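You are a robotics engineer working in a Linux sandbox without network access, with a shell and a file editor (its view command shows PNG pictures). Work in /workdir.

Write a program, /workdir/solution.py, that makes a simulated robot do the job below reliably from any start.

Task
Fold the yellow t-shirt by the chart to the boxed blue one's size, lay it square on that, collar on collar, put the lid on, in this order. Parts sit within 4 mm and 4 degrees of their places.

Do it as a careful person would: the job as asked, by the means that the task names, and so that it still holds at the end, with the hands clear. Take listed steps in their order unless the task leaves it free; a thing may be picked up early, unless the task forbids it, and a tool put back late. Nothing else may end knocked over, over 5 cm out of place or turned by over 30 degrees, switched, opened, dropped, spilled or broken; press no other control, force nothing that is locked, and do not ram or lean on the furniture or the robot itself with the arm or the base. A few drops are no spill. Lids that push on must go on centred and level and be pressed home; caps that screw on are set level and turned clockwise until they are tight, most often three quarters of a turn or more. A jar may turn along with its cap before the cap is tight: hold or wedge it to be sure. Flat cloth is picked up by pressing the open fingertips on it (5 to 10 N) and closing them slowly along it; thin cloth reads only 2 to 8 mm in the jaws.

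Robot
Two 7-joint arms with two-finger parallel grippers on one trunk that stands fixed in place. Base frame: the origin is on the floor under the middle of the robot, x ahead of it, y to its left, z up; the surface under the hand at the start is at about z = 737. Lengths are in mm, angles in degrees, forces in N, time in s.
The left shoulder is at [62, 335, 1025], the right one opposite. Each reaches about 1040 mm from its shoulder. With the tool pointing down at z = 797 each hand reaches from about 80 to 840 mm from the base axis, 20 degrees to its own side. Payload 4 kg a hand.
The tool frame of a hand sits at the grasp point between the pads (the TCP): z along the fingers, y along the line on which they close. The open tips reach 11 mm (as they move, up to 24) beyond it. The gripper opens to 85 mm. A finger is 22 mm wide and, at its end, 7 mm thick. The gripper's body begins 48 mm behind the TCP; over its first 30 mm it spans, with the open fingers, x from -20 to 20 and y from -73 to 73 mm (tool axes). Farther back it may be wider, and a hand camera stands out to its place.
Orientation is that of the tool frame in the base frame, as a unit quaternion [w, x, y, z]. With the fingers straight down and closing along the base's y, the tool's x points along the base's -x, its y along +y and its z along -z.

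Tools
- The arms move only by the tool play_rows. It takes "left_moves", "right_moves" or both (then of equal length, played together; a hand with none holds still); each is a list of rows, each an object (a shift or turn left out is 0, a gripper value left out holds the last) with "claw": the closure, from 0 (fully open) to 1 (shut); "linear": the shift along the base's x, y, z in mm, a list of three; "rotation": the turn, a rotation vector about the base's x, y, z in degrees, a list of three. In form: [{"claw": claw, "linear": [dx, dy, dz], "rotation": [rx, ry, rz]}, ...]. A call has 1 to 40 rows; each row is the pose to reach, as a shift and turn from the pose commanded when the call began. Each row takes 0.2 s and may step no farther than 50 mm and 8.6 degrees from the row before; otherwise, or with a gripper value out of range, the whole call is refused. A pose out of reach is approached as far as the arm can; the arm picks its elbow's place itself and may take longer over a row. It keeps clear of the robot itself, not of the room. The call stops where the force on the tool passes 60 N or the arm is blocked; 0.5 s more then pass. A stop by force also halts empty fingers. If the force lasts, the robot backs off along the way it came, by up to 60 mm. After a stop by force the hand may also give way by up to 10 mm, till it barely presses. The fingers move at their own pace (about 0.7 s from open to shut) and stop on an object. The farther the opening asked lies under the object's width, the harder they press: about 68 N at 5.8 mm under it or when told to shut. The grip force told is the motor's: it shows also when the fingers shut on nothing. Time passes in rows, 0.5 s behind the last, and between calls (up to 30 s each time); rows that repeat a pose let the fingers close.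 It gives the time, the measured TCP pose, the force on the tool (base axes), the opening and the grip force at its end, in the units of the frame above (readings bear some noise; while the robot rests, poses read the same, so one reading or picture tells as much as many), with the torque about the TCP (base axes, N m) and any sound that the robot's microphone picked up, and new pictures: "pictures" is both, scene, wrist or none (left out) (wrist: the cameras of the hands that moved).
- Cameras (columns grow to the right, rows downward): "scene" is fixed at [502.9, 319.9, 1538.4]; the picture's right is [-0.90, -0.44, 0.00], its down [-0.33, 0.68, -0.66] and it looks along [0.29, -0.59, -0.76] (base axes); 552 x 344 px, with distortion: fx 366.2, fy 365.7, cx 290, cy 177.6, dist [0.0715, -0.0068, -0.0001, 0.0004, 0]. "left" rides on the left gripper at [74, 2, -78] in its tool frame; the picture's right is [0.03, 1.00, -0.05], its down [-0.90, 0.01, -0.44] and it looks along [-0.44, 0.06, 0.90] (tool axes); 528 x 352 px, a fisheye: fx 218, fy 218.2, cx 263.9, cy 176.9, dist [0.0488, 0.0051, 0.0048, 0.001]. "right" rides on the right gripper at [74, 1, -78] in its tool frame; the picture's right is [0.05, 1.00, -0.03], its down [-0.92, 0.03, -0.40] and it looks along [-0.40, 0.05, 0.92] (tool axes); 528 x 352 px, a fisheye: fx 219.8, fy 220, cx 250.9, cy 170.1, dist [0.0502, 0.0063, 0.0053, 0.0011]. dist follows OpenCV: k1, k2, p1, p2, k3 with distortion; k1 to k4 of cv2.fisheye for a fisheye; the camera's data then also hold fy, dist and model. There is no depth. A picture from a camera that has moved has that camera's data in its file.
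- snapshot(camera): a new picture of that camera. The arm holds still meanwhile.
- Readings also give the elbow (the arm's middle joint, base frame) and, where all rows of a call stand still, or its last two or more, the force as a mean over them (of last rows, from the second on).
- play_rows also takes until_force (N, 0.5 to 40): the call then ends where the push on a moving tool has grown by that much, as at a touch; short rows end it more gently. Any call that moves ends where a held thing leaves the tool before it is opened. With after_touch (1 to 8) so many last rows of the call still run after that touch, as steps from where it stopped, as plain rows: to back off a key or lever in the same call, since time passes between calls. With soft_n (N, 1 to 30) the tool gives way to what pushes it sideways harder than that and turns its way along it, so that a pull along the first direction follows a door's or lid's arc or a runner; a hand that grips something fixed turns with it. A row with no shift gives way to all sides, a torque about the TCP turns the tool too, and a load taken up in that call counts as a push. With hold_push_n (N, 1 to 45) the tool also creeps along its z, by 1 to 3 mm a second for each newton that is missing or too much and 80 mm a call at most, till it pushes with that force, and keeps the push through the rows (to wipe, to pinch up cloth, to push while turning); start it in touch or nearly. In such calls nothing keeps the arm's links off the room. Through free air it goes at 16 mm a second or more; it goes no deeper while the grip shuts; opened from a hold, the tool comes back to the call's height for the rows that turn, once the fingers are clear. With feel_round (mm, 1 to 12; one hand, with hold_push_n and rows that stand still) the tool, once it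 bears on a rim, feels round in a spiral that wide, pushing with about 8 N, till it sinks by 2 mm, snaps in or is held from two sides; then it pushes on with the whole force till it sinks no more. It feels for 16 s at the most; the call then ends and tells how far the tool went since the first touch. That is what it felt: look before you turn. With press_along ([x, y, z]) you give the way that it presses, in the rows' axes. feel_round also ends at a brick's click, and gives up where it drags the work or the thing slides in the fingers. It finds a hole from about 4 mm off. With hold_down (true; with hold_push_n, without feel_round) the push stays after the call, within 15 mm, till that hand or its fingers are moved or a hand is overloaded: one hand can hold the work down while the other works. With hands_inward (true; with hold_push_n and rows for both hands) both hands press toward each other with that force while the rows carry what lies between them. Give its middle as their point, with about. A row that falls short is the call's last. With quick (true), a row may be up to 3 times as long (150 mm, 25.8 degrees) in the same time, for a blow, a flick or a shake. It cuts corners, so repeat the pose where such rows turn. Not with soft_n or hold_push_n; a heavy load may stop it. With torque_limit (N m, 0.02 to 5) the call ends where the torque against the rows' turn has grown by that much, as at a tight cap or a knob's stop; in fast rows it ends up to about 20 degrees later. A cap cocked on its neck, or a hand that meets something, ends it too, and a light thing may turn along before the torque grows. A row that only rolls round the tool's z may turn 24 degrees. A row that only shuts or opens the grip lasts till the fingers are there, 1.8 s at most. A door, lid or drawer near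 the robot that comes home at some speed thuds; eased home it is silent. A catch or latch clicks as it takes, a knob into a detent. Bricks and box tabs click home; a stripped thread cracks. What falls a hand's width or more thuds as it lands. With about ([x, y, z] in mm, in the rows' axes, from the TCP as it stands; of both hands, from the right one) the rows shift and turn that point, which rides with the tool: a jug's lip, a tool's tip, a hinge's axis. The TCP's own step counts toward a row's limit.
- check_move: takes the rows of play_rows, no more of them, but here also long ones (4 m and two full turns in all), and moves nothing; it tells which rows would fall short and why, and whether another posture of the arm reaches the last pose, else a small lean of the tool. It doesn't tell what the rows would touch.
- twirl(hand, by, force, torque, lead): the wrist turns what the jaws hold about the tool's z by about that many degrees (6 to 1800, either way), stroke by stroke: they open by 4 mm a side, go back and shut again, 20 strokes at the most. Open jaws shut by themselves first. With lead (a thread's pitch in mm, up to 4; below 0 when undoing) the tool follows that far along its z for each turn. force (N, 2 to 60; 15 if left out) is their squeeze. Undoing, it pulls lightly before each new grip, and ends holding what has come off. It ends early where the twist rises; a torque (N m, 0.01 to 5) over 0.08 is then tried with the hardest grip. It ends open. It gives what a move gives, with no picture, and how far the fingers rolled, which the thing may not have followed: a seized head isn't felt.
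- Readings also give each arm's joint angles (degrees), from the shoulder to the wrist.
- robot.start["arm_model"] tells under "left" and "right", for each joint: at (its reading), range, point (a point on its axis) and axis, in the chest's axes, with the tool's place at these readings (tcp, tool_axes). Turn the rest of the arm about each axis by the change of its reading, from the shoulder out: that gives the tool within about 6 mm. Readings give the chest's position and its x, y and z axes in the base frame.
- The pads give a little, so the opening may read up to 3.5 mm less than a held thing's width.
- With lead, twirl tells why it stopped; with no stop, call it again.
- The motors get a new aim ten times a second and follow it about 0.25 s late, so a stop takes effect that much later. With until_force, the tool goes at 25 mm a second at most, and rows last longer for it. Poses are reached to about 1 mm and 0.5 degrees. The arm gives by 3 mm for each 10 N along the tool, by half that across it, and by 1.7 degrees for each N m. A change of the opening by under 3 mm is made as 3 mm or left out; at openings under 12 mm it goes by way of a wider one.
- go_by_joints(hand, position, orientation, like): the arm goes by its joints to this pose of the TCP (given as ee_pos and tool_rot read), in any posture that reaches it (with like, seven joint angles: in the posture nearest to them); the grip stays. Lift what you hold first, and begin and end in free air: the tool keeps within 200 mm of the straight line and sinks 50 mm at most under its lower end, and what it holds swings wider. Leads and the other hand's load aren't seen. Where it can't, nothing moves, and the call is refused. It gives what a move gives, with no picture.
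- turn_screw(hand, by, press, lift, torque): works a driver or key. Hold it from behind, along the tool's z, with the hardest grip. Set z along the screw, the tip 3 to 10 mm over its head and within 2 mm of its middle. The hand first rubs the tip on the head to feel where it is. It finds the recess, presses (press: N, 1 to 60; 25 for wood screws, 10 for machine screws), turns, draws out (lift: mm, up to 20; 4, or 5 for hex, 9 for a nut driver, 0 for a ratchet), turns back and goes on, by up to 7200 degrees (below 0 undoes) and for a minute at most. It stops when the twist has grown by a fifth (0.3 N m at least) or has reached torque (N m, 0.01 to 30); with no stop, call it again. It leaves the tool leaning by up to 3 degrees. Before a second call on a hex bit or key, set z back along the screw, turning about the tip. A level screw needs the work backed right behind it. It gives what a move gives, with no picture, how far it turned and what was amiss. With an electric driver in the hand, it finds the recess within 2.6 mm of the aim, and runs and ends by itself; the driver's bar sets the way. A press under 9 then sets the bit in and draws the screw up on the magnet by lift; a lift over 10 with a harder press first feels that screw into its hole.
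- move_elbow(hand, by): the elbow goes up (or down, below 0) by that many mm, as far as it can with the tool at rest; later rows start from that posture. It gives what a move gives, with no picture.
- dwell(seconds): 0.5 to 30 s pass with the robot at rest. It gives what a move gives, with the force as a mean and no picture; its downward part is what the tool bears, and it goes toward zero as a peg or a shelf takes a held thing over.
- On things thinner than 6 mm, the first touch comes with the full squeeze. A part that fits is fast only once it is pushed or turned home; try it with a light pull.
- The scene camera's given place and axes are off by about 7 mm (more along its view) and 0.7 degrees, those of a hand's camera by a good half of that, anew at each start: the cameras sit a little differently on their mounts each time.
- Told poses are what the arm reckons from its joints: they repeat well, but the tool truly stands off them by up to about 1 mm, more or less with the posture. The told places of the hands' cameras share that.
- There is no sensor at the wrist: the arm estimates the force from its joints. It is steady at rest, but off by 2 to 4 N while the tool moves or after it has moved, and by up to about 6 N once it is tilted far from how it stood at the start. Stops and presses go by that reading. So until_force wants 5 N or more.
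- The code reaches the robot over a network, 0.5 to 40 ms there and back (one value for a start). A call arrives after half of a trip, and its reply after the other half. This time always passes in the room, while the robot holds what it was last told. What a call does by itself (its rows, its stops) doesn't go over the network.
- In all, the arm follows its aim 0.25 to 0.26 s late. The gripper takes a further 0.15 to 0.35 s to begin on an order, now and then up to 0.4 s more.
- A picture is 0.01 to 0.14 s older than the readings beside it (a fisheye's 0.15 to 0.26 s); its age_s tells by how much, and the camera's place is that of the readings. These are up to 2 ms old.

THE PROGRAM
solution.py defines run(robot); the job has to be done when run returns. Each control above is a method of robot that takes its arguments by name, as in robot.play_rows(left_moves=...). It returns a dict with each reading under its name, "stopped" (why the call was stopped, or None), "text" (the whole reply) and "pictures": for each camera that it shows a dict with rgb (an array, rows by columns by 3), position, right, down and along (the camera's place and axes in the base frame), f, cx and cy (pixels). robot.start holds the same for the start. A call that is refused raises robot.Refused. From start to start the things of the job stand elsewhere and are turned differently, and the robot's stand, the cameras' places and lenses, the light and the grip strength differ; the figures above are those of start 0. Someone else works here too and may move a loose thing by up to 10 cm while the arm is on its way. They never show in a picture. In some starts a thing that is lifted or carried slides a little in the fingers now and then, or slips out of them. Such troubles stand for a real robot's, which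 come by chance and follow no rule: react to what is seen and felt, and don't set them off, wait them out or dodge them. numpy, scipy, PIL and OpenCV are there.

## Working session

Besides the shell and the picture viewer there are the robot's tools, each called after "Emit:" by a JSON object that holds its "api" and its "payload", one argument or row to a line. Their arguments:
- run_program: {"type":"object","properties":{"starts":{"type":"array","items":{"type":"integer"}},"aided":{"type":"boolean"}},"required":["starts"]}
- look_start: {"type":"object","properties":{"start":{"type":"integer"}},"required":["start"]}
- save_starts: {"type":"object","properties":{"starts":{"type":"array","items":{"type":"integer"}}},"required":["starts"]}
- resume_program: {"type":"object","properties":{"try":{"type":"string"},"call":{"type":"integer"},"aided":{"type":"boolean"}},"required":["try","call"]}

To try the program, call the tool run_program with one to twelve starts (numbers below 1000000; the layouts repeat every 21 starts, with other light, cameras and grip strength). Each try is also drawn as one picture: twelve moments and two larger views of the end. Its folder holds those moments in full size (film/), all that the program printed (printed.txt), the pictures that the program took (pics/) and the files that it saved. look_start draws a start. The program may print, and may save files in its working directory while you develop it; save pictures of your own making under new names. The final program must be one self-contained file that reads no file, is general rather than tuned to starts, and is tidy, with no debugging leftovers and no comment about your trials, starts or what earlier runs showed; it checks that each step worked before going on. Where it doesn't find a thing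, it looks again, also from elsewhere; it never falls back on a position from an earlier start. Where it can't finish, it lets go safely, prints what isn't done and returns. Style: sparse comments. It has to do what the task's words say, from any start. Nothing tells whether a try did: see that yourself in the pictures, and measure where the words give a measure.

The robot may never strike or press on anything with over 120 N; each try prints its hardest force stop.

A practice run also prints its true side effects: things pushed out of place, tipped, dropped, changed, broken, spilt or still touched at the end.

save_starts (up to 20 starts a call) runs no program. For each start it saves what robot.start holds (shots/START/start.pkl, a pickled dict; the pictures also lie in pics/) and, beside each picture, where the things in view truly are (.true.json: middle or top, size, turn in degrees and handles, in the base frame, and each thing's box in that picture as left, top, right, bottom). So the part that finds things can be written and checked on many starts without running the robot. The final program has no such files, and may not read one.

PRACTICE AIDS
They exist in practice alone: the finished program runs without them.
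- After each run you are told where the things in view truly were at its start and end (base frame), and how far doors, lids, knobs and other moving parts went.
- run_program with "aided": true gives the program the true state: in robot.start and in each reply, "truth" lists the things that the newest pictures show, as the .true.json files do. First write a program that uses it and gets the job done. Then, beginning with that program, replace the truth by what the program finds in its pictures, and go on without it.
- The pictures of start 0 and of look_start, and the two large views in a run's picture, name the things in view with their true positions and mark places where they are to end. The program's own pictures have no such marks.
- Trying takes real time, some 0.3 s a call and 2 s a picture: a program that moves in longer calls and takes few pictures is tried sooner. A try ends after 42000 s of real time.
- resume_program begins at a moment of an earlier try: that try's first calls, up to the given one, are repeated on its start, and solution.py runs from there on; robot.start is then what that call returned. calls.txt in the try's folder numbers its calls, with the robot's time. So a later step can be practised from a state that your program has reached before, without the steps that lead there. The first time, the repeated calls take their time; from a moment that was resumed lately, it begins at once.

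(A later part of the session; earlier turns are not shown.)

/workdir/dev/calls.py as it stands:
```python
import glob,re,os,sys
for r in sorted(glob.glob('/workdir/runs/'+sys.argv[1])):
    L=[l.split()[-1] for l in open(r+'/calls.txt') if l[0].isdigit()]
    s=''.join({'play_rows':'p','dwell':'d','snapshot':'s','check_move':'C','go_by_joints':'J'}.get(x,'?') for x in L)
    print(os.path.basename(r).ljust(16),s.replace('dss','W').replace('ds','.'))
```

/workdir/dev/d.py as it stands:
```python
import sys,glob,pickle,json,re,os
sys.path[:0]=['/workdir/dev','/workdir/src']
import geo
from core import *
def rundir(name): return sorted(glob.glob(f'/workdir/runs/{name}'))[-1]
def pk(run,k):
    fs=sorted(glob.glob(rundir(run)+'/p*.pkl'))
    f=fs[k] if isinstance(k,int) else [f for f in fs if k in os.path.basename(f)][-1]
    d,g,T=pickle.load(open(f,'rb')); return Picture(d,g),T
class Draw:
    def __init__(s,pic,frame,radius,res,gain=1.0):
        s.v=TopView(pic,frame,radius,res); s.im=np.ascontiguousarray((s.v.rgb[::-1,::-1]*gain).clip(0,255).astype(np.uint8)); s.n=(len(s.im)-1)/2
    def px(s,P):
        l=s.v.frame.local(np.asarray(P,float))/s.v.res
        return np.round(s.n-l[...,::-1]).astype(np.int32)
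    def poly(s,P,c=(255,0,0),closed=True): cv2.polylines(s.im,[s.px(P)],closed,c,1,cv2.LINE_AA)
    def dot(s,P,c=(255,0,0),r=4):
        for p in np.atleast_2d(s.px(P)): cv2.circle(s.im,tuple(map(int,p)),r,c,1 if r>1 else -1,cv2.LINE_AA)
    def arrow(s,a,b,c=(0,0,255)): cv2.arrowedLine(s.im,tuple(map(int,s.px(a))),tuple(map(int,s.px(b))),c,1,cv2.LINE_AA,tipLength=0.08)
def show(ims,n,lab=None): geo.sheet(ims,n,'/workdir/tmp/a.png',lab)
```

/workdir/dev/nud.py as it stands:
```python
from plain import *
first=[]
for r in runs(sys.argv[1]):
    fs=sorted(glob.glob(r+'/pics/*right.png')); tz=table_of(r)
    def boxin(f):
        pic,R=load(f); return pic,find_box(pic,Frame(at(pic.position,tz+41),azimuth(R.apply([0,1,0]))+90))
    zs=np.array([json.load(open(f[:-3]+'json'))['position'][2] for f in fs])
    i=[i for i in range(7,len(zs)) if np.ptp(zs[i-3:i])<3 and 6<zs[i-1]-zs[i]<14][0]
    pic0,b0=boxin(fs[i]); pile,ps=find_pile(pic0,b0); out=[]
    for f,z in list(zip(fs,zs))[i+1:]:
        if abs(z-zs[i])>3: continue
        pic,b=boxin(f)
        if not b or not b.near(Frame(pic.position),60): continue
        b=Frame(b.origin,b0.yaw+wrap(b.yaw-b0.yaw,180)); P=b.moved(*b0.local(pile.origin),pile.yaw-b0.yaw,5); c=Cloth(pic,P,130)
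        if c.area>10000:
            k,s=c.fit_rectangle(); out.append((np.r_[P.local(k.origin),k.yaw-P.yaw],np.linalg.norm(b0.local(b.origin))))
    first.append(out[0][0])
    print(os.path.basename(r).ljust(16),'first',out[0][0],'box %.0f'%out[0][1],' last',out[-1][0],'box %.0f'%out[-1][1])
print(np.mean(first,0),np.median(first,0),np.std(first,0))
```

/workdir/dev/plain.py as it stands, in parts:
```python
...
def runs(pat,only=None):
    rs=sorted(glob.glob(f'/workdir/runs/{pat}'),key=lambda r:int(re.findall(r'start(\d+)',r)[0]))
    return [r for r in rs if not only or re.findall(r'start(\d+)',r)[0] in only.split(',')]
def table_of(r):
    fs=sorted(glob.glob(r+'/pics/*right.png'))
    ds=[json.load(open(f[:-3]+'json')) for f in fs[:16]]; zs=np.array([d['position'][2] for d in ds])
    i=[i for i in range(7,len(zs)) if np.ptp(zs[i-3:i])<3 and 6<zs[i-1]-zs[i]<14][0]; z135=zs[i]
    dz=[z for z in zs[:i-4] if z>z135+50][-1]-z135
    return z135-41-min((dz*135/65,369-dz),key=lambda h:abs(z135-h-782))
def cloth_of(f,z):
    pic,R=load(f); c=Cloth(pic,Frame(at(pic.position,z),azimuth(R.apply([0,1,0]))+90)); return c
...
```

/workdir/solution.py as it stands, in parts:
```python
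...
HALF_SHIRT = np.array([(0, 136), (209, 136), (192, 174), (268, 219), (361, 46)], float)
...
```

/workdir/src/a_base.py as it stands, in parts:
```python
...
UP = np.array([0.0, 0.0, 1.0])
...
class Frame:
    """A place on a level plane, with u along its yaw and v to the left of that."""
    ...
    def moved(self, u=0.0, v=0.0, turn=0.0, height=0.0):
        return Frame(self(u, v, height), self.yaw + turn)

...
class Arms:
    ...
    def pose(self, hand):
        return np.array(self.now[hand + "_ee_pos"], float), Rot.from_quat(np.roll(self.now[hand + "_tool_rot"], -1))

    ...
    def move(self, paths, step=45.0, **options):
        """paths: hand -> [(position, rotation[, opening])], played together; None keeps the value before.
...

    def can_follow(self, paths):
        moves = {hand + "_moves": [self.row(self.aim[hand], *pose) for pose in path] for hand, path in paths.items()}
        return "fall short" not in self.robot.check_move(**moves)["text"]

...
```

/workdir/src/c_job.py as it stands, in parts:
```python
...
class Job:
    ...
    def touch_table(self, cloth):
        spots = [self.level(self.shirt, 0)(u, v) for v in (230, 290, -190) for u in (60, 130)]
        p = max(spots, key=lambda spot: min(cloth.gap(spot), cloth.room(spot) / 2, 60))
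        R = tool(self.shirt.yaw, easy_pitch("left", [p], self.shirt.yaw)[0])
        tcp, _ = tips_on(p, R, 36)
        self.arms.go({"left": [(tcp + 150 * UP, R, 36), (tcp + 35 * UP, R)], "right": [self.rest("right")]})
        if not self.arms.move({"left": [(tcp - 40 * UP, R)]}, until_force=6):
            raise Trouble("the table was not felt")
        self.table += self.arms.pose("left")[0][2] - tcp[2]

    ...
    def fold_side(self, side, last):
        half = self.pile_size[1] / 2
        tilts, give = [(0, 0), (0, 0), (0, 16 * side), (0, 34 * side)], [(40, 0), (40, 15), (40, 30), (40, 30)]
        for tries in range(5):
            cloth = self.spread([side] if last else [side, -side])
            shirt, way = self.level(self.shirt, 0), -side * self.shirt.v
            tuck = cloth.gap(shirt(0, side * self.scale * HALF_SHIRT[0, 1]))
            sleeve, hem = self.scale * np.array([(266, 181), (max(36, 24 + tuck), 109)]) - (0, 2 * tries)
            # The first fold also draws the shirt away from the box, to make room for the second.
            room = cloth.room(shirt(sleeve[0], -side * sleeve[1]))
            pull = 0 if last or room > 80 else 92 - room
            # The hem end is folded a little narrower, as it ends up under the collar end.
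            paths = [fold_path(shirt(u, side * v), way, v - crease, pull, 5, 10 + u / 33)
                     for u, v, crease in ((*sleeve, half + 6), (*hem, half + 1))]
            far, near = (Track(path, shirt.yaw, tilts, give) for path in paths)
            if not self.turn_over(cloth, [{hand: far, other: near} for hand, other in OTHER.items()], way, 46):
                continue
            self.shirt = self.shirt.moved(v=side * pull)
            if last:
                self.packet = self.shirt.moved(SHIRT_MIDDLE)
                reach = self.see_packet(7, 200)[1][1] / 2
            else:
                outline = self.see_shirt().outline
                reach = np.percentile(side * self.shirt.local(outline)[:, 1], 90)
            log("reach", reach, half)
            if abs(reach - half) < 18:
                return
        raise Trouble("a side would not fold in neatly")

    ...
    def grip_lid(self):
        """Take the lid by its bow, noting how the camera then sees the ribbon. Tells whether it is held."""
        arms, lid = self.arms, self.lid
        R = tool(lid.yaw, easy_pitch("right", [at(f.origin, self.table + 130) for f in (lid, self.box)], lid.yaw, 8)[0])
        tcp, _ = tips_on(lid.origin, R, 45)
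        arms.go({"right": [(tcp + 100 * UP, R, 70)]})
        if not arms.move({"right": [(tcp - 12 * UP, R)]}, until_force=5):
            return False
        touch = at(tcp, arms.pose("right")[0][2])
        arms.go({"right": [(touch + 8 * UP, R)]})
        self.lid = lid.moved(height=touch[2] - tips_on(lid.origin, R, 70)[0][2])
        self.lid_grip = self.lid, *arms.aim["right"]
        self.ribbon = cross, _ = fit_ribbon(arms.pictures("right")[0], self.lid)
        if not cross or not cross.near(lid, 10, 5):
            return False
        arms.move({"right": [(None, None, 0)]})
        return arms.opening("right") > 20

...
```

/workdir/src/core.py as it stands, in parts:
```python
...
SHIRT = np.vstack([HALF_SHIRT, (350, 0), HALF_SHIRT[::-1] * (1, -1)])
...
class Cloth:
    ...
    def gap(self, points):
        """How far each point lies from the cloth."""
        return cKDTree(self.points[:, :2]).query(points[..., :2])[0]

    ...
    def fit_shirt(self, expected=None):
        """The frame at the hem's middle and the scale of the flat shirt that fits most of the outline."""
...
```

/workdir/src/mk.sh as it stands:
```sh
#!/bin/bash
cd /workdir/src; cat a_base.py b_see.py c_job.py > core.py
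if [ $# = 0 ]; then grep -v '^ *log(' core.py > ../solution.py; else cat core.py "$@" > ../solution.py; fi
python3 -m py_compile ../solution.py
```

View /workdir/tmp/a.png

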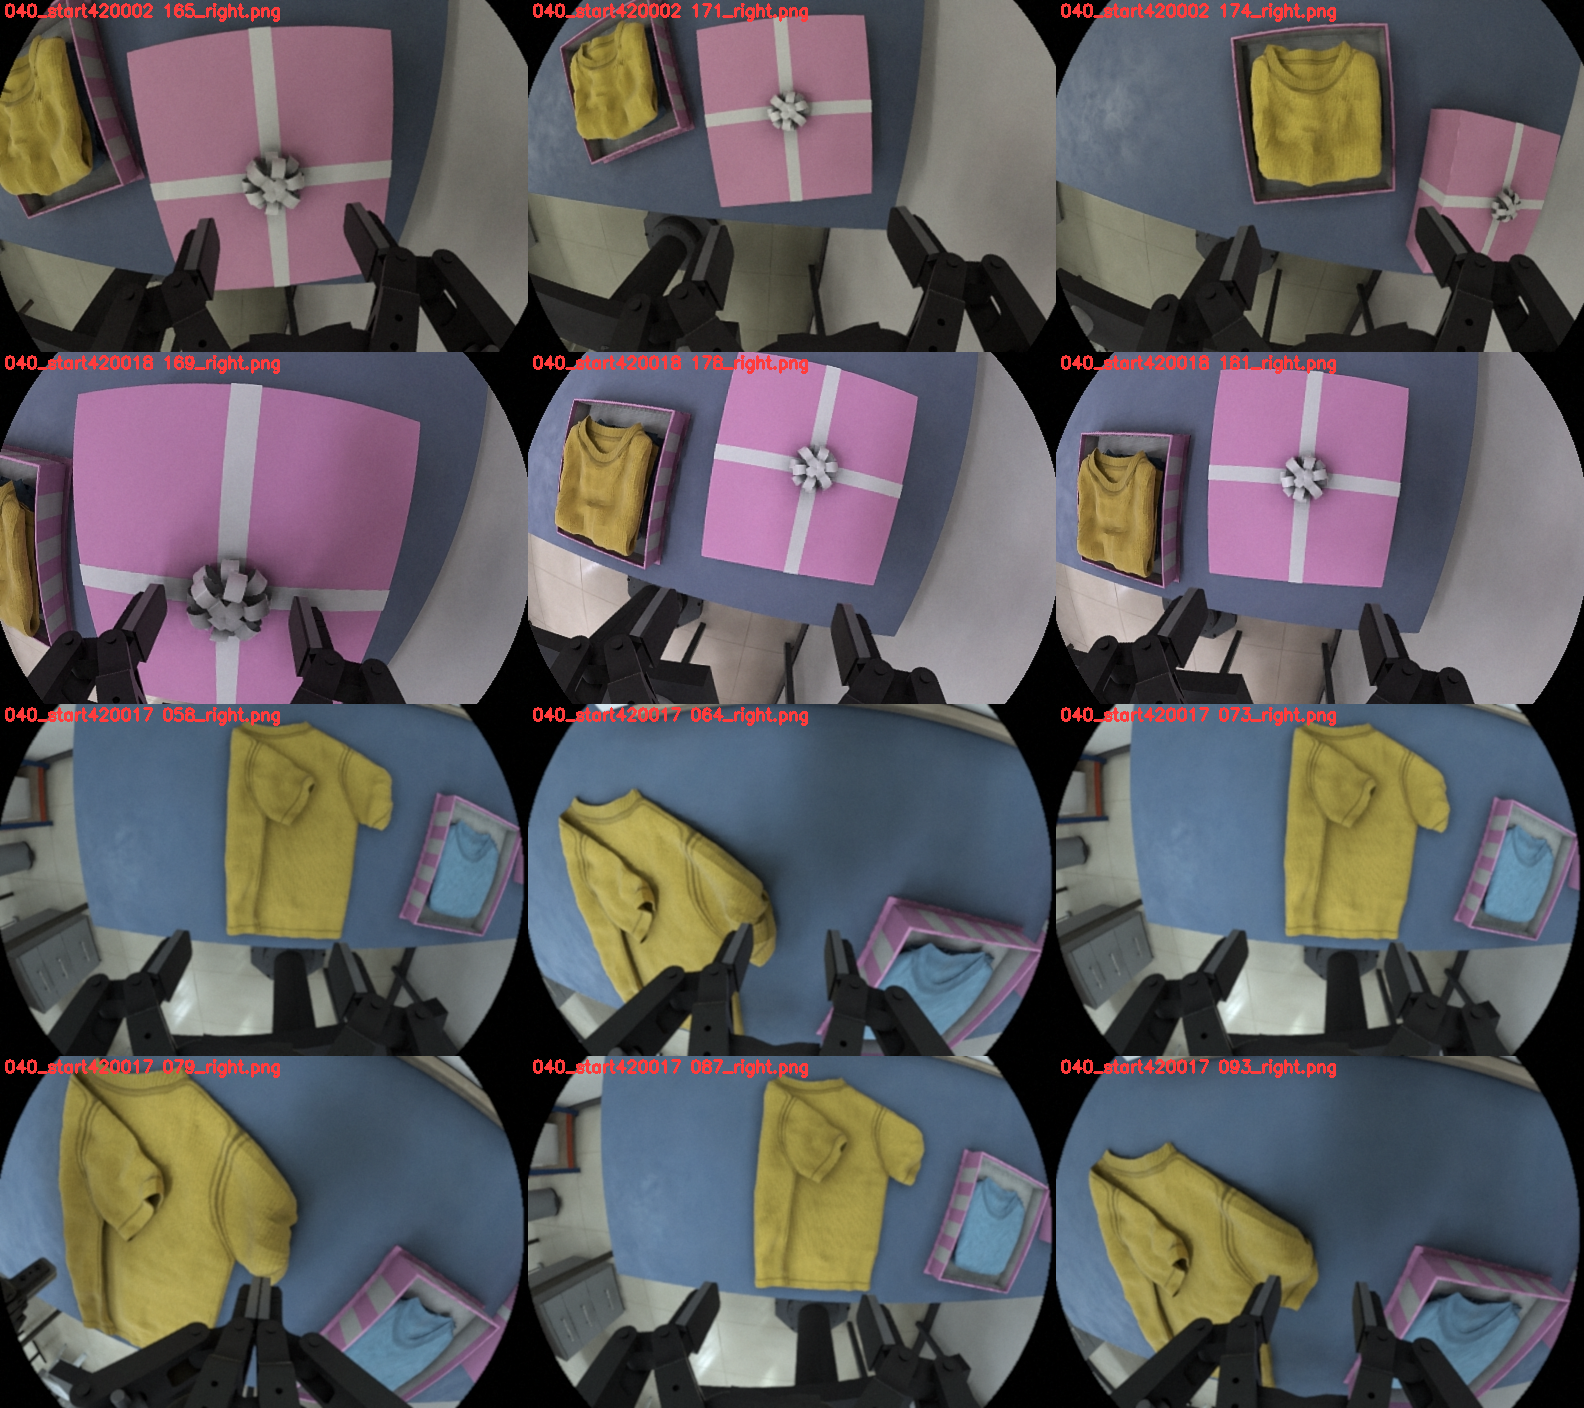

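```bash
cd /workdir/runs && for r in 036_*; do grep -A1 'touch_table:' $r/log.txt | grep ' left' | grep -v stop | cut -c8-70 | tr '\n' '|'; echo; done; for r in 036_*; do grep -A1 'grip_lid:' $r/log.txt | grep ' right' | grep -v stop | head -2 | cut -c8-70 | tr '\n' '|'; echo; done
cd ../dev; cat > cuff.py <<'E'
from plain import *
ims=[];labs=[]
for r in runs(sys.argv[1]):
    tz=table_of(r); fs=sorted(glob.glob(r+'/pics/*t.png'))[2:]
    L=[i for i,f in enumerate(fs) if 'left' in f]
    c=cloth_of(fs[L[-3]-1],tz+3); s,k=c.fit_shirt()
    g=c.gap(s(k*np.array([268,245,262.]),-k*np.array([219,205,200.])))
    print(os.path.basename(r),g,round(k,3))
    if g[0]>12:
        D=Draw(c.picture,s.moved(250,-150),110,0.6); D.poly(s(*k*SHIRT.T)); D.dot(s(266*k,-181*k)); ims.append(D.im); labs.append(os.path.basename(r))
show(ims,4,labs)
E
python3 cuff.py '0[34][780]_*start[0-9][0-9]*' 2>&1 | tail -50
```

```text
left [579.4 364.1 794.8] F [-0.1, -1.8, 2.1] o 36.5 0.2 q [  5 |left [578.4 364.1 754.5] F [-0.5, -1.3, 2.9] o 36.5 0.1 q [  4 |
left [611.6 274.1 795. ] F [1.3, -0.6, 0.5] o 36.4 0.0 q [ 22  |left [612.7 274.6 761. ] F [1.0, 0.2, 1.5] o 36.4 0.1 q [ 21  5|
left [669.  -36.3 795.4] F [-0.9, -3.2, 0.2] o 36.4 0.0 q [ 37 |left [669.4 -36.2 758.5] F [-3.0, -1.5, 4.4] o 36.4 0.2 q [ 38 |
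left [632.1 309.9 795.5] F [-1.3, 0.5, 1.2] o 35.6 0.0 q [ 18  |left [631.1 309.7 757.1] F [-0.9, -0.5, 2.6] o 35.6 0.1 q [ 18 |
left [669.1  -4.  794.3] F [0.9, -0.5, 1.1] o 36.3 0.1 q [ 33  |left [669.1  -3.9 758. ] F [-0.5, 1.6, 2.8] o 36.7 0.5 q [ 33  |
left [672.3 -15.7 795.9] F [1.7, 0.6, -0.2] o 36.0 0.1 q [ 36  |left [671.4 -15.9 771.5] F [1.5, -0.8, 0.9] o 36.0 0.0 q [ 36  |
left [648.3 190.6 794.9] F [0.7, -1.3, -0.4] o 35.9 0.1 q [ 30 |left [647.3 190.6 767.8] F [0.9, -1.8, 2.5] o 35.9 0.1 q [ 30  |
left [668.3 -39.6 795.5] F [0.5, 0.4, 0.5] o 36.4 0.0 q [ 38  7|left [667.4 -39.  759.1] F [1.4, 0.2, 1.5] o 36.7 0.3 q [ 38  7|
left [629.2 311.  794.8] F [0.3, 0.7, 2.1] o 35.5 0.1 q [ 6 50 |left [629.3 311.3 757.5] F [-0.7, 0.5, 2.9] o 35.5 0.1 q [ 6 53|
left [604.2 329.5 794.8] F [0.1, -1.7, -0.7] o 36.0 0.1 q [  9 |left [604.4 329.5 765.7] F [0.2, -0.9, 1.1] o 36.0 0.0 q [  8  |
left [676.7 -66.4 795.7] F [0.2, 1.6, -2.1] o 36.0 0.1 q [ 39  |left [676.2 -66.3 767.3] F [0.4, -0.3, -0.2] o 36.0 0.1 q [ 39 |
left [618.1 291.3 795.5] F [0.1, 0.1, -0.6] o 36.9 0.1 q [ 18  |left [617.5 291.2 753.7] F [-1.3, 1.2, 1.2] o 36.9 0.0 q [ 17  |
right [ 731.4 -463.7  929.3] F [-1.1, 0.3, 1.2] o 70.1 0.0 q [-|right [ 732.3 -464.1  830.4] F [-1.0, -0.4, 2.4] o 70.1 0.3 q [|
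right [ 570.5 -618.   935. ] F [-1.1, -1.6, 0.6] o 70.3 0.1 q [|right [ 569.8 -619.2  833. ] F [0.3, 0.6, 1.8] o 70.3 0.2 q [-3|
right [ 205.3 -789.4  933.4] F [-1.2, 0.8, 1.7] o 70.4 0.0 q [-|right [ 206.  -790.4  832.5] F [-1.0, -0.1, 2.5] o 70.4 0.1 q [|
right [ 699.3 -568.7  932.2] F [-2.3, -0.1, -0.7] o 70.0 0.1 q |right [ 699.2 -569.2  832.9] F [-1.8, 2.2, 2.8] o 70.0 0.4 q [-|
right [ 338.6 -789.3  932.9] F [-0.1, 2.2, 1.6] o 70.6 0.0 q [-|right [ 338.2 -790.   830. ] F [0.6, 0.4, 2.9] o 70.6 0.4 q [-6|
right [ 275.2 -766.4  946.8] F [2.0, 2.2, 0.4] o 70.4 0.0 q [-6|right [ 275.6 -765.8  845.2] F [3.0, 2.6, 1.6] o 70.4 0.8 q [-6|
right [ 567.  -662.5  943.1] F [0.9, 0.2, 0.1] o 70.5 0.0 q [-2|right [ 566.4 -662.9  842.3] F [-1.1, 0.2, 1.7] o 70.5 0.1 q [-|
right [ 206.1 -789.2  933.4] F [0.4, 0.7, -1.4] o 70.0 0.1 q [-|right [ 206.  -790.4  832.4] F [-1.0, 0.4, 0.8] o 70.0 0.2 q [-|
right [ 699.5 -567.1  931.6] F [-0.6, 2.4, -0.1] o 70.0 0.1 q [|right [ 699.7 -568.4  833.6] F [0.8, -0.2, 1.0] o 70.0 0.0 q [-|
right [ 668.2 -518.3  940. ] F [-0.3, -0.8, 1.3] o 70.0 0.1 q [|right [ 668.4 -519.   838.6] F [-1.7, -0.8, 2.2] o 70.0 0.5 q [|
right [ 262.6 -773.8  941.2] F [-0.5, -1.0, -1.0] o 70.0 0.0 q |right [ 262.5 -773.7  843.4] F [-1.6, 1.5, 0.5] o 70.0 0.3 q [-|
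right [ 621.5 -599.3  928.9] F [0.1, -0.2, 1.5] o 70.4 0.0 q [-|right [ 621.8 -599.5  828.3] F [-0.4, 1.8, 3.6] o 70.4 0.6 q [-|
030_start40 [0.7 0.4 1.1] 0.982
030_start41 [0.5 1.  0.6] 0.949
030_start42 [2.6 0.6 0.7] 0.962
030_start43 [1. 1. 1.] 0.898
030_start44 [2.1 1.2 0.4] 0.978
030_start45 [1.6 0.8 0.4] 0.995
030_start46 [1.8 0.9 1. ] 1.032
030_start48 [0.9 0.7 0.8] 0.908
030_start51 [1.1 1.  1. ] 0.96
030_start57 [2.2 0.7 0.9] 0.96
030_start58 [0.7 0.7 0.2] 0.976
030_start59 [8.2 0.6 0.9] 0.974
037_start72 [0.4 1.  0.2] 0.967
037_start73 [1.5 0.4 0.9] 0.989
037_start74 [1.3 0.5 0.9] 0.989
037_start75 [1.3 0.1 0.8] 0.988
037_start76 [0.8 0.3 0.3] 0.971
037_start77 [1.9 0.6 1.2] 0.981
037_start78 [1.2 0.  0.6] 0.958
037_start79 [0.7 0.6 0.6] 0.96
037_start80 [5.6 0.8 0.9] 0.985
038_start81 [1.  1.  0.9] 0.97
038_start82 [0.3 0.6 1. ] 0.961
038_start83 [0.3 0.8 0.6] 0.991
038_start84 [0.4 0.8 0.9] 0.97
037_start85 [1.2 0.8 1.1] 0.951
037_start86 [0.5 0.6 0.3] 0.966
038_start87 [1.1 0.6 0.9] 0.993
038_start88 [2.  0.9 0.9] 0.966
038_start89 [2.1 0.5 1. ] 0.962
037_start90 [1.1 1.4 0.8] 0.956
038_start91 [1.6 0.4 1.3] 0.972
038_start92 [1.6 0.6 0.7] 0.966
038_start1004 [10.7  0.9  1.4] 0.939
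038_start2031 [0.6 0.6 0.5] 0.973
038_start3005 [0.8 1.2 0.8] 0.953
040_start420000 [1.  0.5 0.9] 0.982
040_start420002 [1.1 0.3 1.1] 0.949
040_start420006 [0.1 0.2 0.7] 0.957
040_start420009 [0.7 0.6 0.4] 0.95
040_start420013 [0.6 1.  0.7] 0.974
040_start420014 [0.4 1.2 0.8] 0.965
040_start420015 [1.2 1.3 0.8] 0.968
040_start420016 [0.2 0.5 0.7] 0.968
040_start420017 [19.2  6.7  1.3] 0.951
040_start420018 [0.8 0.1 0.6] 0.965
040_start420019 [0.5 0.6 0.5] 0.966
040_start420020 [0.3 0.9 0.6] 0.977
```

```bash
cd /workdir/src && for f in a_base b_see c_job; do cp $f.py old/${f:0:1}040.py; done && python3 - <<'E'
def edit(f,a,b):
    s=open(f).read(); assert s.count(a)==1,(f,a); open(f,'w').write(s.replace(a,b))
edit('a_base.py','''    def can_follow(self, paths):''','''    def touch(self, hand, p, R):
        """Move toward the pose and tell whether something was met. The force is noisy, so it has to be met twice."""
        for _ in range(6):
            before = self.pose(hand)[0]
            if not self.move({hand: [(p, R)]}, until_force=6):
                break
            if np.linalg.norm(self.pose(hand)[0] - before) < 4:
                return True
        return False

    def can_follow(self, paths):''')
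edit('c_job.py','''self.arms.move({"left": [(tcp - 40 * UP, R)]}, until_force=6)''','''self.arms.touch("left", tcp - 40 * UP, R)''')
edit('c_job.py','''arms.move({"right": [(tcp - 12 * UP, R)]}, until_force=5)''','''arms.touch("right", tcp - 15 * UP, R)''')
edit('c_job.py','''            tuck = cloth.gap(shirt(0, side * self.scale * HALF_SHIRT[0, 1]))
            sleeve, hem = self.scale * np.array([(266, 181), (max(36, 24 + tuck), 109)]) - (0, 2 * tries)
''','''            sleeve, hem = self.scale * np.array([(266, 181), (36, 109)]) - (0, 2 * tries)
''')
edit('c_job.py','''            # The hem end is folded''','''            # A corner that is tucked under is pinched farther in.
            hem_tuck, _, _, cuff_tuck, _ = cloth.gap(shirt(*self.scale * (HALF_SHIRT * (1, side)).T))
            hem[0] += max(hem_tuck - 12, 0)
            sleeve[1] -= max(cuff_tuck - 3, 0)
            # The hem end is folded''')
E
./mk.sh; cd ..; awk 'length>120' solution.py; diff <(cat src/old/{a,b,c}040.py | grep -v '^ *log(') solution.py; md5sum solution.py
python3 -c "
from solution import *
s=Frame([0,0,0]); print(s(*0.97*(HALF_SHIRT*(1,-1)).T))"
```

```text
256a257,266
>     def touch(self, hand, p, R):
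>         """Move toward the pose and tell whether something was met. The force is noisy, so it has to be met twice."""
>         for _ in range(6):
>             before = self.pose(hand)[0]
>             if not self.move({hand: [(p, R)]}, until_force=6):
>                 break
>             if np.linalg.norm(self.pose(hand)[0] - before) < 4:
>                 return True
>         return False
> 
752c762
<         if not self.arms.move({"left": [(tcp - 40 * UP, R)]}, until_force=6):
---
>         if not self.arms.touch("left", tcp - 40 * UP, R):
896,897c906
<             tuck = cloth.gap(shirt(0, side * self.scale * HALF_SHIRT[0, 1]))
<             sleeve, hem = self.scale * np.array([(266, 181), (max(36, 24 + tuck), 109)]) - (0, 2 * tries)
---
>             sleeve, hem = self.scale * np.array([(266, 181), (36, 109)]) - (0, 2 * tries)
900a910,913
>             # A corner that is tucked under is pinched farther in.
>             hem_tuck, _, _, cuff_tuck, _ = cloth.gap(shirt(*self.scale * (HALF_SHIRT * (1, side)).T))
>             hem[0] += max(hem_tuck - 12, 0)
>             sleeve[1] -= max(cuff_tuck - 3, 0)
1045c1058
<         if not arms.move({"right": [(tcp - 12 * UP, R)]}, until_force=5):
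---
>         if not arms.touch("right", tcp - 15 * UP, R):
d73fab137991c4a9df57f19570c91d95  solution.py
[[-8.07777029e-15 -1.31920000e+02  0.00000000e+00]
 [ 2.02730000e+02 -1.31920000e+02  0.00000000e+00]
 [ 1.86240000e+02 -1.68780000e+02  0.00000000e+00]
 [ 2.59960000e+02 -2.12430000e+02  0.00000000e+00]
 [ 3.50170000e+02 -4.46200000e+01  0.00000000e+00]]
```

Emit:
{"api": "run_program", "payload": {
  "starts": [630017,630001,630002,630003,630004,630005,630006,630007,630008,630010,630011,630012]
}}

```text
start 630017: the program ran to its end; ended at 239 s after 148 calls; force stops 0; side effects: none; picture: runs/041_start630017/film.png
truly, at the start (base frame, mm): yellow baby t-shirt middle [732.0, -78.0, 751.0], its own corners (two of the hem, then the upper outer ends) [[522.0, -161.0, 750.0], [592.0, 99.0, 752.0], [873.0, 99.0, 751.0], [771.0, -264.0, 759.0]], the middle of its top edge [885.0, -122.0, 750.0], 100% lying open; white bow lid middle [630.0, -701.0, 800.0], turned -98.0 degrees
truly, at the end (base frame, mm): yellow baby t-shirt middle [578.0, -406.0, 788.0], its own corners (two of the hem, then the upper outer ends) [[672.0, -416.0, 779.0], [636.0, -466.0, 780.0], [597.0, -384.0, 787.0], [554.0, -433.0, 782.0]], the middle of its top edge [661.0, -445.0, 784.0], 26% lying open; white bow lid middle [591.0, -412.0, 804.0], turned -115.0 degrees; baby gift box middle [592.0, -411.0, 768.0], turned -114.0 degrees

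start 630001: the program ran to its end; ended at 255 s after 152 calls; force stops 0; side effects: none; picture: runs/041_start630001/film.png
truly, at the start (base frame, mm): yellow baby t-shirt middle [722.0, -58.0, 745.0], its own corners (two of the hem, then the upper outer ends) [[508.0, -138.0, 744.0], [691.0, -34.0, 767.0], [851.0, 131.0, 745.0], [752.0, -275.0, 744.0]], the middle of its top edge [873.0, -89.0, 743.0], 94% lying open; white bow lid middle [684.0, -649.0, 792.0], turned -117.0 degrees
truly, at the end (base frame, mm): yellow baby t-shirt middle [580.0, -369.0, 778.0], its own corners (two of the hem, then the upper outer ends) [[670.0, -351.0, 780.0], [654.0, -444.0, 778.0], [586.0, -333.0, 776.0], [581.0, -417.0, 772.0]], the middle of its top edge [669.0, -380.0, 778.0], 27% lying open; white bow lid middle [597.0, -371.0, 796.0], turned -101.0 degrees; baby gift box middle [596.0, -372.0, 761.0], turned -101.0 degrees

start 630002: the program ran to its end; ended at 244 s after 144 calls; force stops 0; side effects: none; picture: runs/041_start630002/film.png
truly, at the start (base frame, mm): yellow baby t-shirt middle [742.0, 72.0, 738.0], its own corners (two of the hem, then the upper outer ends) [[558.0, -49.0, 736.0], [572.0, 220.0, 738.0], [856.0, 256.0, 737.0], [829.0, -127.0, 736.0]], the middle of its top edge [877.0, 37.0, 736.0], 96% lying open; white bow lid middle [703.0, -567.0, 787.0], turned -81.0 degrees; folded blue baby t-shirt middle [752.0, -285.0, 751.0]; baby gift box middle [753.0, -283.0, 755.0], turned -72.0 degrees
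truly, at the end (base frame, mm): yellow baby t-shirt middle [740.0, -287.0, 775.0], its own corners (two of the hem, then the upper outer ends) [[818.0, -232.0, 772.0], [830.0, -288.0, 774.0], [743.0, -255.0, 777.0], [754.0, -320.0, 769.0]], the middle of its top edge [817.0, -252.0, 777.0], 27% lying open; white bow lid middle [753.0, -283.0, 791.0], turned -72.0 degrees; folded blue baby t-shirt middle [752.0, -285.0, 751.0]; baby gift box middle [754.0, -284.0, 755.0], turned -72.0 degrees

start 630003: the program ran to its end; ended at 228 s after 134 calls; force stops 0; side effects: none; picture: runs/041_start630003/film.png
truly, at the start (base frame, mm): yellow baby t-shirt middle [650.0, -269.0, 737.0], its own corners (two of the hem, then the upper outer ends) [[424.0, -288.0, 737.0], [566.0, -59.0, 740.0], [835.0, -138.0, 738.0], [614.0, -494.0, 738.0]], the middle of its top edge [786.0, -355.0, 737.0], 100% lying open; white bow lid middle [341.0, -791.0, 785.0], turned -108.0 degrees; folded blue baby t-shirt middle [415.0, -563.0, 751.0]; baby gift box middle [417.0, -563.0, 755.0], turned -113.0 degrees
truly, at the end (base frame, mm): yellow baby t-shirt middle [405.0, -556.0, 773.0], its own corners (two of the hem, then the upper outer ends) [[508.0, -533.0, 771.0], [459.0, -654.0, 773.0], [429.0, -516.0, 781.0], [400.0, -587.0, 766.0]], the middle of its top edge [487.0, -601.0, 766.0], 31% lying open; white bow lid middle [417.0, -563.0, 789.0], turned -113.0 degrees; baby gift box middle [417.0, -563.0, 755.0], turned -113.0 degrees

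start 630004: the program ran to its end; ended at 221 s after 131 calls; force stops 0; side effects: none; picture: runs/041_start630004/film.png
truly, at the start (base frame, mm): yellow baby t-shirt middle [687.0, 188.0, 749.0], its own corners (two of the hem, then the upper outer ends) [[554.0, 56.0, 748.0], [493.0, 303.0, 750.0], [754.0, 404.0, 749.0], [790.0, -12.0, 749.0]], the middle of its top edge [846.0, 202.0, 748.0], 100% lying open; white bow lid middle [708.0, -449.0, 798.0], turned -107.0 degrees
truly, at the end (base frame, mm): yellow baby t-shirt middle [740.0, -182.0, 788.0], its own corners (two of the hem, then the upper outer ends) [[847.0, -142.0, 787.0], [830.0, -212.0, 787.0], [754.0, -138.0, 797.0], [742.0, -215.0, 782.0]], the middle of its top edge [826.0, -197.0, 792.0], 27% lying open; white bow lid middle [751.0, -183.0, 802.0], turned -95.0 degrees; folded blue baby t-shirt middle [748.0, -183.0, 763.0]; baby gift box middle [751.0, -182.0, 767.0], turned -95.0 degrees

start 630005: the program ran to its end; ended at 243 s after 142 calls; force stops 0; side effects: none; picture: runs/041_start630005/film.png
truly, at the start (base frame, mm): yellow baby t-shirt middle [719.0, 60.0, 735.0], its own corners (two of the hem, then the upper outer ends) [[693.0, 41.0, 746.0], [541.0, 200.0, 739.0], [817.0, 257.0, 733.0], [781.0, -159.0, 733.0]], the middle of its top edge [871.0, 43.0, 733.0], 93% lying open; white bow lid middle [650.0, -555.0, 780.0], turned -108.0 degrees; folded blue baby t-shirt middle [677.0, -297.0, 747.0]; baby gift box middle [679.0, -297.0, 750.0], turned -106.0 degrees
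truly, at the end (base frame, mm): yellow baby t-shirt middle [671.0, -295.0, 771.0], its own corners (two of the hem, then the upper outer ends) [[783.0, -264.0, 771.0], [734.0, -384.0, 762.0], [685.0, -263.0, 778.0], [671.0, -335.0, 772.0]], the middle of its top edge [758.0, -320.0, 764.0], 28% lying open; white bow lid middle [680.0, -298.0, 784.0], turned -106.0 degrees; folded blue baby t-shirt middle [678.0, -298.0, 747.0]; baby gift box middle [680.0, -297.0, 750.0], turned -106.0 degrees

start 630006: the program ran to its end; ended at 241 s after 141 calls; force stops 0; side effects: none; picture: runs/041_start630006/film.png
truly, at the start (base frame, mm): yellow baby t-shirt middle [718.0, 85.0, 746.0], its own corners (two of the hem, then the upper outer ends) [[524.0, -30.0, 744.0], [618.0, 137.0, 765.0], [807.0, 291.0, 743.0], [790.0, -125.0, 745.0]], the middle of its top edge [872.0, 80.0, 744.0], 95% lying open; white bow lid middle [670.0, -517.0, 793.0], turned -76.0 degrees; folded blue baby t-shirt middle [681.0, -263.0, 759.0]; baby gift box middle [683.0, -262.0, 762.0], turned -93.0 degrees
truly, at the end (base frame, mm): yellow baby t-shirt middle [670.0, -260.0, 782.0], its own corners (two of the hem, then the upper outer ends) [[765.0, -242.0, 778.0], [767.0, -302.0, 780.0], [673.0, -235.0, 781.0], [676.0, -303.0, 785.0]], the middle of its top edge [756.0, -269.0, 785.0], 26% lying open; white bow lid middle [684.0, -263.0, 797.0], turned -92.0 degrees; folded blue baby t-shirt middle [681.0, -263.0, 759.0]; baby gift box middle [683.0, -262.0, 762.0], turned -92.0 degrees

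start 630007: the program ran to its end; ended at 251 s after 151 calls; force stops 0; side effects: none; picture: runs/041_start630007/film.png
truly, at the start (base frame, mm): yellow baby t-shirt middle [641.0, -327.0, 747.0], its own corners (two of the hem, then the upper outer ends) [[558.0, -255.0, 753.0], [571.0, -113.0, 748.0], [832.0, -215.0, 746.0], [577.0, -544.0, 746.0]], the middle of its top edge [765.0, -426.0, 745.0], 96% lying open; white bow lid middle [264.0, -776.0, 797.0], turned -130.0 degrees
truly, at the end (base frame, mm): yellow baby t-shirt middle [390.0, -574.0, 780.0], its own corners (two of the hem, then the upper outer ends) [[481.0, -600.0, 781.0], [440.0, -665.0, 779.0], [421.0, -552.0, 780.0], [380.0, -606.0, 773.0]], the middle of its top edge [457.0, -631.0, 778.0], 28% lying open; white bow lid middle [402.0, -583.0, 801.0], turned -127.0 degrees; folded blue baby t-shirt middle [401.0, -582.0, 759.0]; baby gift box middle [402.0, -583.0, 764.0], turned -127.0 degrees

start 630008: the program ran to its end; ended at 294 s after 177 calls; force stops 0; side effects: none; picture: runs/041_start630008/film.png
truly, at the start (base frame, mm): yellow baby t-shirt middle [706.0, 47.0, 733.0], its own corners (two of the hem, then the upper outer ends) [[510.0, -66.0, 733.0], [540.0, 201.0, 735.0], [817.0, 245.0, 734.0], [769.0, -171.0, 734.0]], the middle of its top edge [865.0, 29.0, 732.0], 100% lying open; white bow lid middle [624.0, -597.0, 783.0], turned -52.0 degrees
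truly, at the end (base frame, mm): yellow baby t-shirt middle [655.0, -300.0, 770.0], its own corners (two of the hem, then the upper outer ends) [[749.0, -270.0, 765.0], [736.0, -356.0, 761.0], [663.0, -268.0, 769.0], [658.0, -344.0, 767.0]], the middle of its top edge [745.0, -308.0, 759.0], 27% lying open; white bow lid middle [665.0, -303.0, 787.0], turned -97.0 degrees; folded blue baby t-shirt middle [663.0, -303.0, 747.0]; baby gift box middle [665.0, -303.0, 751.0], turned -97.0 degrees

start 630010: the program ran to its end; ended at 245 s after 144 calls; force stops 0; side effects: none; picture: runs/041_start630010/film.png
truly, at the start (base frame, mm): yellow baby t-shirt middle [702.0, 106.0, 737.0], its own corners (two of the hem, then the upper outer ends) [[520.0, -21.0, 735.0], [525.0, 248.0, 739.0], [760.0, 186.0, 766.0], [790.0, -97.0, 736.0]], the middle of its top edge [863.0, 110.0, 735.0], 97% lying open; white bow lid middle [758.0, -484.0, 786.0], turned -102.0 degrees
truly, at the end (base frame, mm): yellow baby t-shirt middle [635.0, -238.0, 773.0], its own corners (two of the hem, then the upper outer ends) [[734.0, -205.0, 775.0], [726.0, -284.0, 773.0], [646.0, -201.0, 781.0], [641.0, -274.0, 771.0]], the middle of its top edge [719.0, -236.0, 777.0], 26% lying open; white bow lid middle [648.0, -236.0, 790.0], turned -89.0 degrees; baby gift box middle [648.0, -236.0, 754.0], turned -89.0 degrees

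start 630011: the program ran to its end; ended at 257 s after 152 calls; force stops 0; side effects: none; picture: runs/041_start630011/film.png
truly, at the start (base frame, mm): yellow baby t-shirt middle [671.0, -281.0, 743.0], its own corners (two of the hem, then the upper outer ends) [[604.0, -247.0, 749.0], [586.0, -71.0, 744.0], [853.0, -155.0, 740.0], [623.0, -503.0, 742.0]], the middle of its top edge [800.0, -370.0, 741.0], 97% lying open; white bow lid middle [310.0, -735.0, 788.0], turned -126.0 degrees; folded blue baby t-shirt middle [436.0, -544.0, 755.0]; baby gift box middle [438.0, -544.0, 758.0], turned -131.0 degrees
truly, at the end (base frame, mm): yellow baby t-shirt middle [429.0, -536.0, 775.0], its own corners (two of the hem, then the upper outer ends) [[515.0, -570.0, 774.0], [467.0, -615.0, 775.0], [470.0, -508.0, 774.0], [414.0, -575.0, 772.0]], the middle of its top edge [489.0, -604.0, 771.0], 27% lying open; white bow lid middle [443.0, -547.0, 792.0], turned -130.0 degrees; folded blue baby t-shirt middle [443.0, -547.0, 755.0]; baby gift box middle [445.0, -547.0, 758.0], turned -130.0 degrees

start 630012: the program ran to its end; ended at 234 s after 140 calls; force stops 0; side effects: none; picture: runs/041_start630012/film.png
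truly, at the start (base frame, mm): yellow baby t-shirt middle [737.0, 105.0, 752.0], its own corners (two of the hem, then the upper outer ends) [[552.0, -26.0, 752.0], [559.0, 243.0, 754.0], [830.0, 312.0, 753.0], [820.0, -107.0, 753.0]], the middle of its top edge [898.0, 101.0, 751.0], 100% lying open; white bow lid middle [736.0, -530.0, 803.0], turned -76.0 degrees
truly, at the end (base frame, mm): yellow baby t-shirt middle [735.0, -245.0, 789.0], its own corners (two of the hem, then the upper outer ends) [[820.0, -188.0, 794.0], [823.0, -261.0, 778.0], [741.0, -215.0, 782.0], [744.0, -296.0, 778.0]], the middle of its top edge [827.0, -238.0, 787.0], 26% lying open; white bow lid middle [743.0, -246.0, 807.0], turned -85.0 degrees; folded blue baby t-shirt middle [741.0, -247.0, 765.0]; baby gift box middle [744.0, -246.0, 770.0], turned -85.0 degrees
```

```bash
cd /workdir/dev; python3 nud.py '041_*'; python3 judge.py '041_*'; cat ../runs/041_*/printed.txt; python3 calls.py '041_*'
```

```text
041_start630001  first [-4.8 -0.2  1.8] box 0  last [-3.7 -0.1  1.2] box 0
041_start630002  first [-3.2  0.5  0.7] box 0  last [-3.2  0.6  0.7] box 0
041_start630003  first [-2.   1.7  0.3] box 1  last [-1.9  1.4  0.4] box 1
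041_start630004  first [0.8 0.6 0.6] box 0  last [0.8 0.7 0.7] box 0
041_start630005  first [2.5 0.5 0.6] box 0  last [2.4 0.6 0.3] box 0
041_start630006  first [-0.8  2.5  0.1] box 0  last [-0.8  2.4  0.1] box 0
041_start630007  first [-5.3 -3.4  0.8] box 1  last [-4.  -2.   0.2] box 6
041_start630008  first [1.9 1.  2.8] box 0  last [1.7 1.9 2.8] box 3
041_start630010  first [-0.9  0.9  1.1] box 1  last [-0.7  0.8  0.8] box 1
041_start630011  first [-5.8 -1.9 -2.9] box 2  last [-5.3 -1.9 -1.8] box 6
041_start630012  first [ 5.6  1.6 -2.8] box 0  last [ 4.9 -1.9 -1.1] box 12
041_start630017  first [-1.2 -0.3 -1.9] box 0  last [-1.2 -0.4 -1.9] box 0
[-1.1  0.3  0.1] [-1.   0.6  0.6] [3.3 1.5 1.7]
041_start630001 off [-3.7 -0.1] bb [ 0. -1.] 1.2 size [ 6.7 -0.4] ext [17.9  3.7] past blue 8.9 own 8.6 [11  2  5  3] 
041_start630002 off [-3.2  0.6] bb [-0.  0.] 0.7 size [4.5 5. ] ext [15.2  6.9] past blue 7.6 own 8.2 [9 2 2 1] 
041_start630003 off [-1.9  1.4] bb [3. 0.] 0.4 size [13.  10.9] ext [26.7 16.1] past blue 16.4 own 11.4 [14  2  2  6] 
041_start630004 off [0.8 0.7] bb [ 3. -0.] 0.7 size [9.2 0.9] ext [19.6 10.1] past blue 12.8 own 7.9 [11  6  9  5] 
041_start630005 off [2.4 0.6] bb [5. 0.] 0.3 size [11.   1.3] ext [21.8  4.5] past blue 15.9 own 7.7 [9 5 3 4] 
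041_start630006 off [-0.8  2.4] bb [0. 3.] 0.1 size [ 3.5 -5.3] ext [15.8 -3. ] past blue 7.9 own 6.9 [10  7  1  2] 
041_start630007 off [-4. -2.] bb [ 1. -1.] 0.2 size [6.  7.7] ext [17.3  9.4] past blue 9.7 own 10.9 [13  2  2  1] 
041_start630008 off [1.7 1.9] bb [4. 1.] 2.8 size [ 4.  -6.6] ext [18.8  0.5] past blue 13.4 own 8.0 [10  2  3  4] 
041_start630010 off [-0.7  0.8] bb [3. 0.] 0.8 size [0.1 4.7] ext [10.8  9.4] past blue 8.4 own 9.7 [12  4  3  3] 
041_start630011 off [-5.3 -1.9] bb [-1.  0.] -1.8 size [ 7.5 -4.1] ext [17.5  3.2] past blue 9.7 own 8.3 [10  1  7  4] 
041_start630012 off [ 4.9 -1.9] bb [ 8. -0.] -1.1 size [10.5 -7.8] ext [21.4  1.2] past blue 18.7 own 7.6 [8 4 7 5] 
041_start630017 off [-1.2 -0.4] bb [3. 1.] -1.9 size [ 4.2 -8.2] ext [15.8 -3.9] past blue 10.9 own 8.6 [11  2  5  3] 
041_start630001  pp.ppppp.p.p.p.p.p.p.p.CpWpppp.CpWpppppp.p.CpWpppppp.p.CpWpppWpppp.p.ppppp.pJpppp.pppp.ppppp.p.p.p.pppp.ppd.pdpppp.p
041_start630002  pp.ppppp.p.p.p.p.p.p.p.CpWpppp.CpWpppppp.p.CpWpppppp.p.CpWpppWpppp.p.ppppp.pJpppp.pppp.p.p.p.pppp.ppd.pdppp.p
041_start630003  pp.p.ppppp.p.p.p.p.p.p.p.CpWpppppp.p.CpWpppppp.p.CpWpppWpppp.p.ppppp.pJpppp.pppp.p.p.pppp.ppd.pdpppp.p
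041_start630004  pp.ppppp.p.p.p.p.p.p.p.CpWpppppp.p.CpWpppppp.p.CpWpppWpppp.p.ppppp.pJpppp.pppp.p.p.pppp.ppd.pdpppp.p
041_start630005  pp.ppppp.p.p.p.p.p.p.p.CpWpppp.CpWpppppp.p.CpWpppppp.p.CpWpppWpppp.p.ppppp.pJpppp.pppp.p.p.pppp.ppd.pdpppp.p
041_start630006  pp.ppppp.p.p.p.p.p.p.p.CpWpppp.CpWpppppp.p.CpWpppppp.p.CpWpppWpppp.p.ppppp.pJpppp.pppp.p.p.pppp.ppd.pdppp.p
041_start630007  pp.p.ppppp.p.p.p.p.p.p.p.CpWpppp.CpWpppppp.p.CpWpppppp.p.CpWpppWpppp.p.ppppp.pJpppp.pppp.ppppp.p.p.pppp.ppd.pdppp.p
041_start630008  pp.ppppp.p.p.p.p.p.p.p.CpWpppppp.p.CpWpppppp.p.CpWpppWpppp.p.ppppp.pJpppp.pppp.p.p.pppp.ppdppp.p.p.pppp.ppd.pdpdpdpppp.p.pppp.ppd.pdpppp.p
041_start630010  pp.ppppp.p.p.p.p.p.p.p.CpWpppp.CpWpppppp.p.CpWpppppp.p.CpWpppWpppp.p.ppppp.pJpppp.pppp.p.p.p.pppp.ppd.pdppp.p
041_start630011  pp.p.ppppp.p.p.p.p.p.p.p.CpWpppp.CpWpppppp.p.CpWpppppp.p.CpWpppWpppp.p.ppppp.pJpppp.pppp.ppppp.p.p.pppp.ppd.pdpppp.p
041_start630012  pp.ppppp.p.p.p.p.p.p.p.CpWpppppp.p.CpWpppppp.p.CpWpppWpppp.p.ppppp.pJpppp.pppp.ppppp.p.p.p.pppp.ppd.pdppp.p
041_start630017  pp.p.ppppp.p.p.p.p.p.p.p.CpWpppp.CpWpppppp.p.CpWpppppp.p.CpWpppWpppp.p.ppppp.pJpppp.pppp.p.p.p.pppp.ppd.pdpppp.p
```

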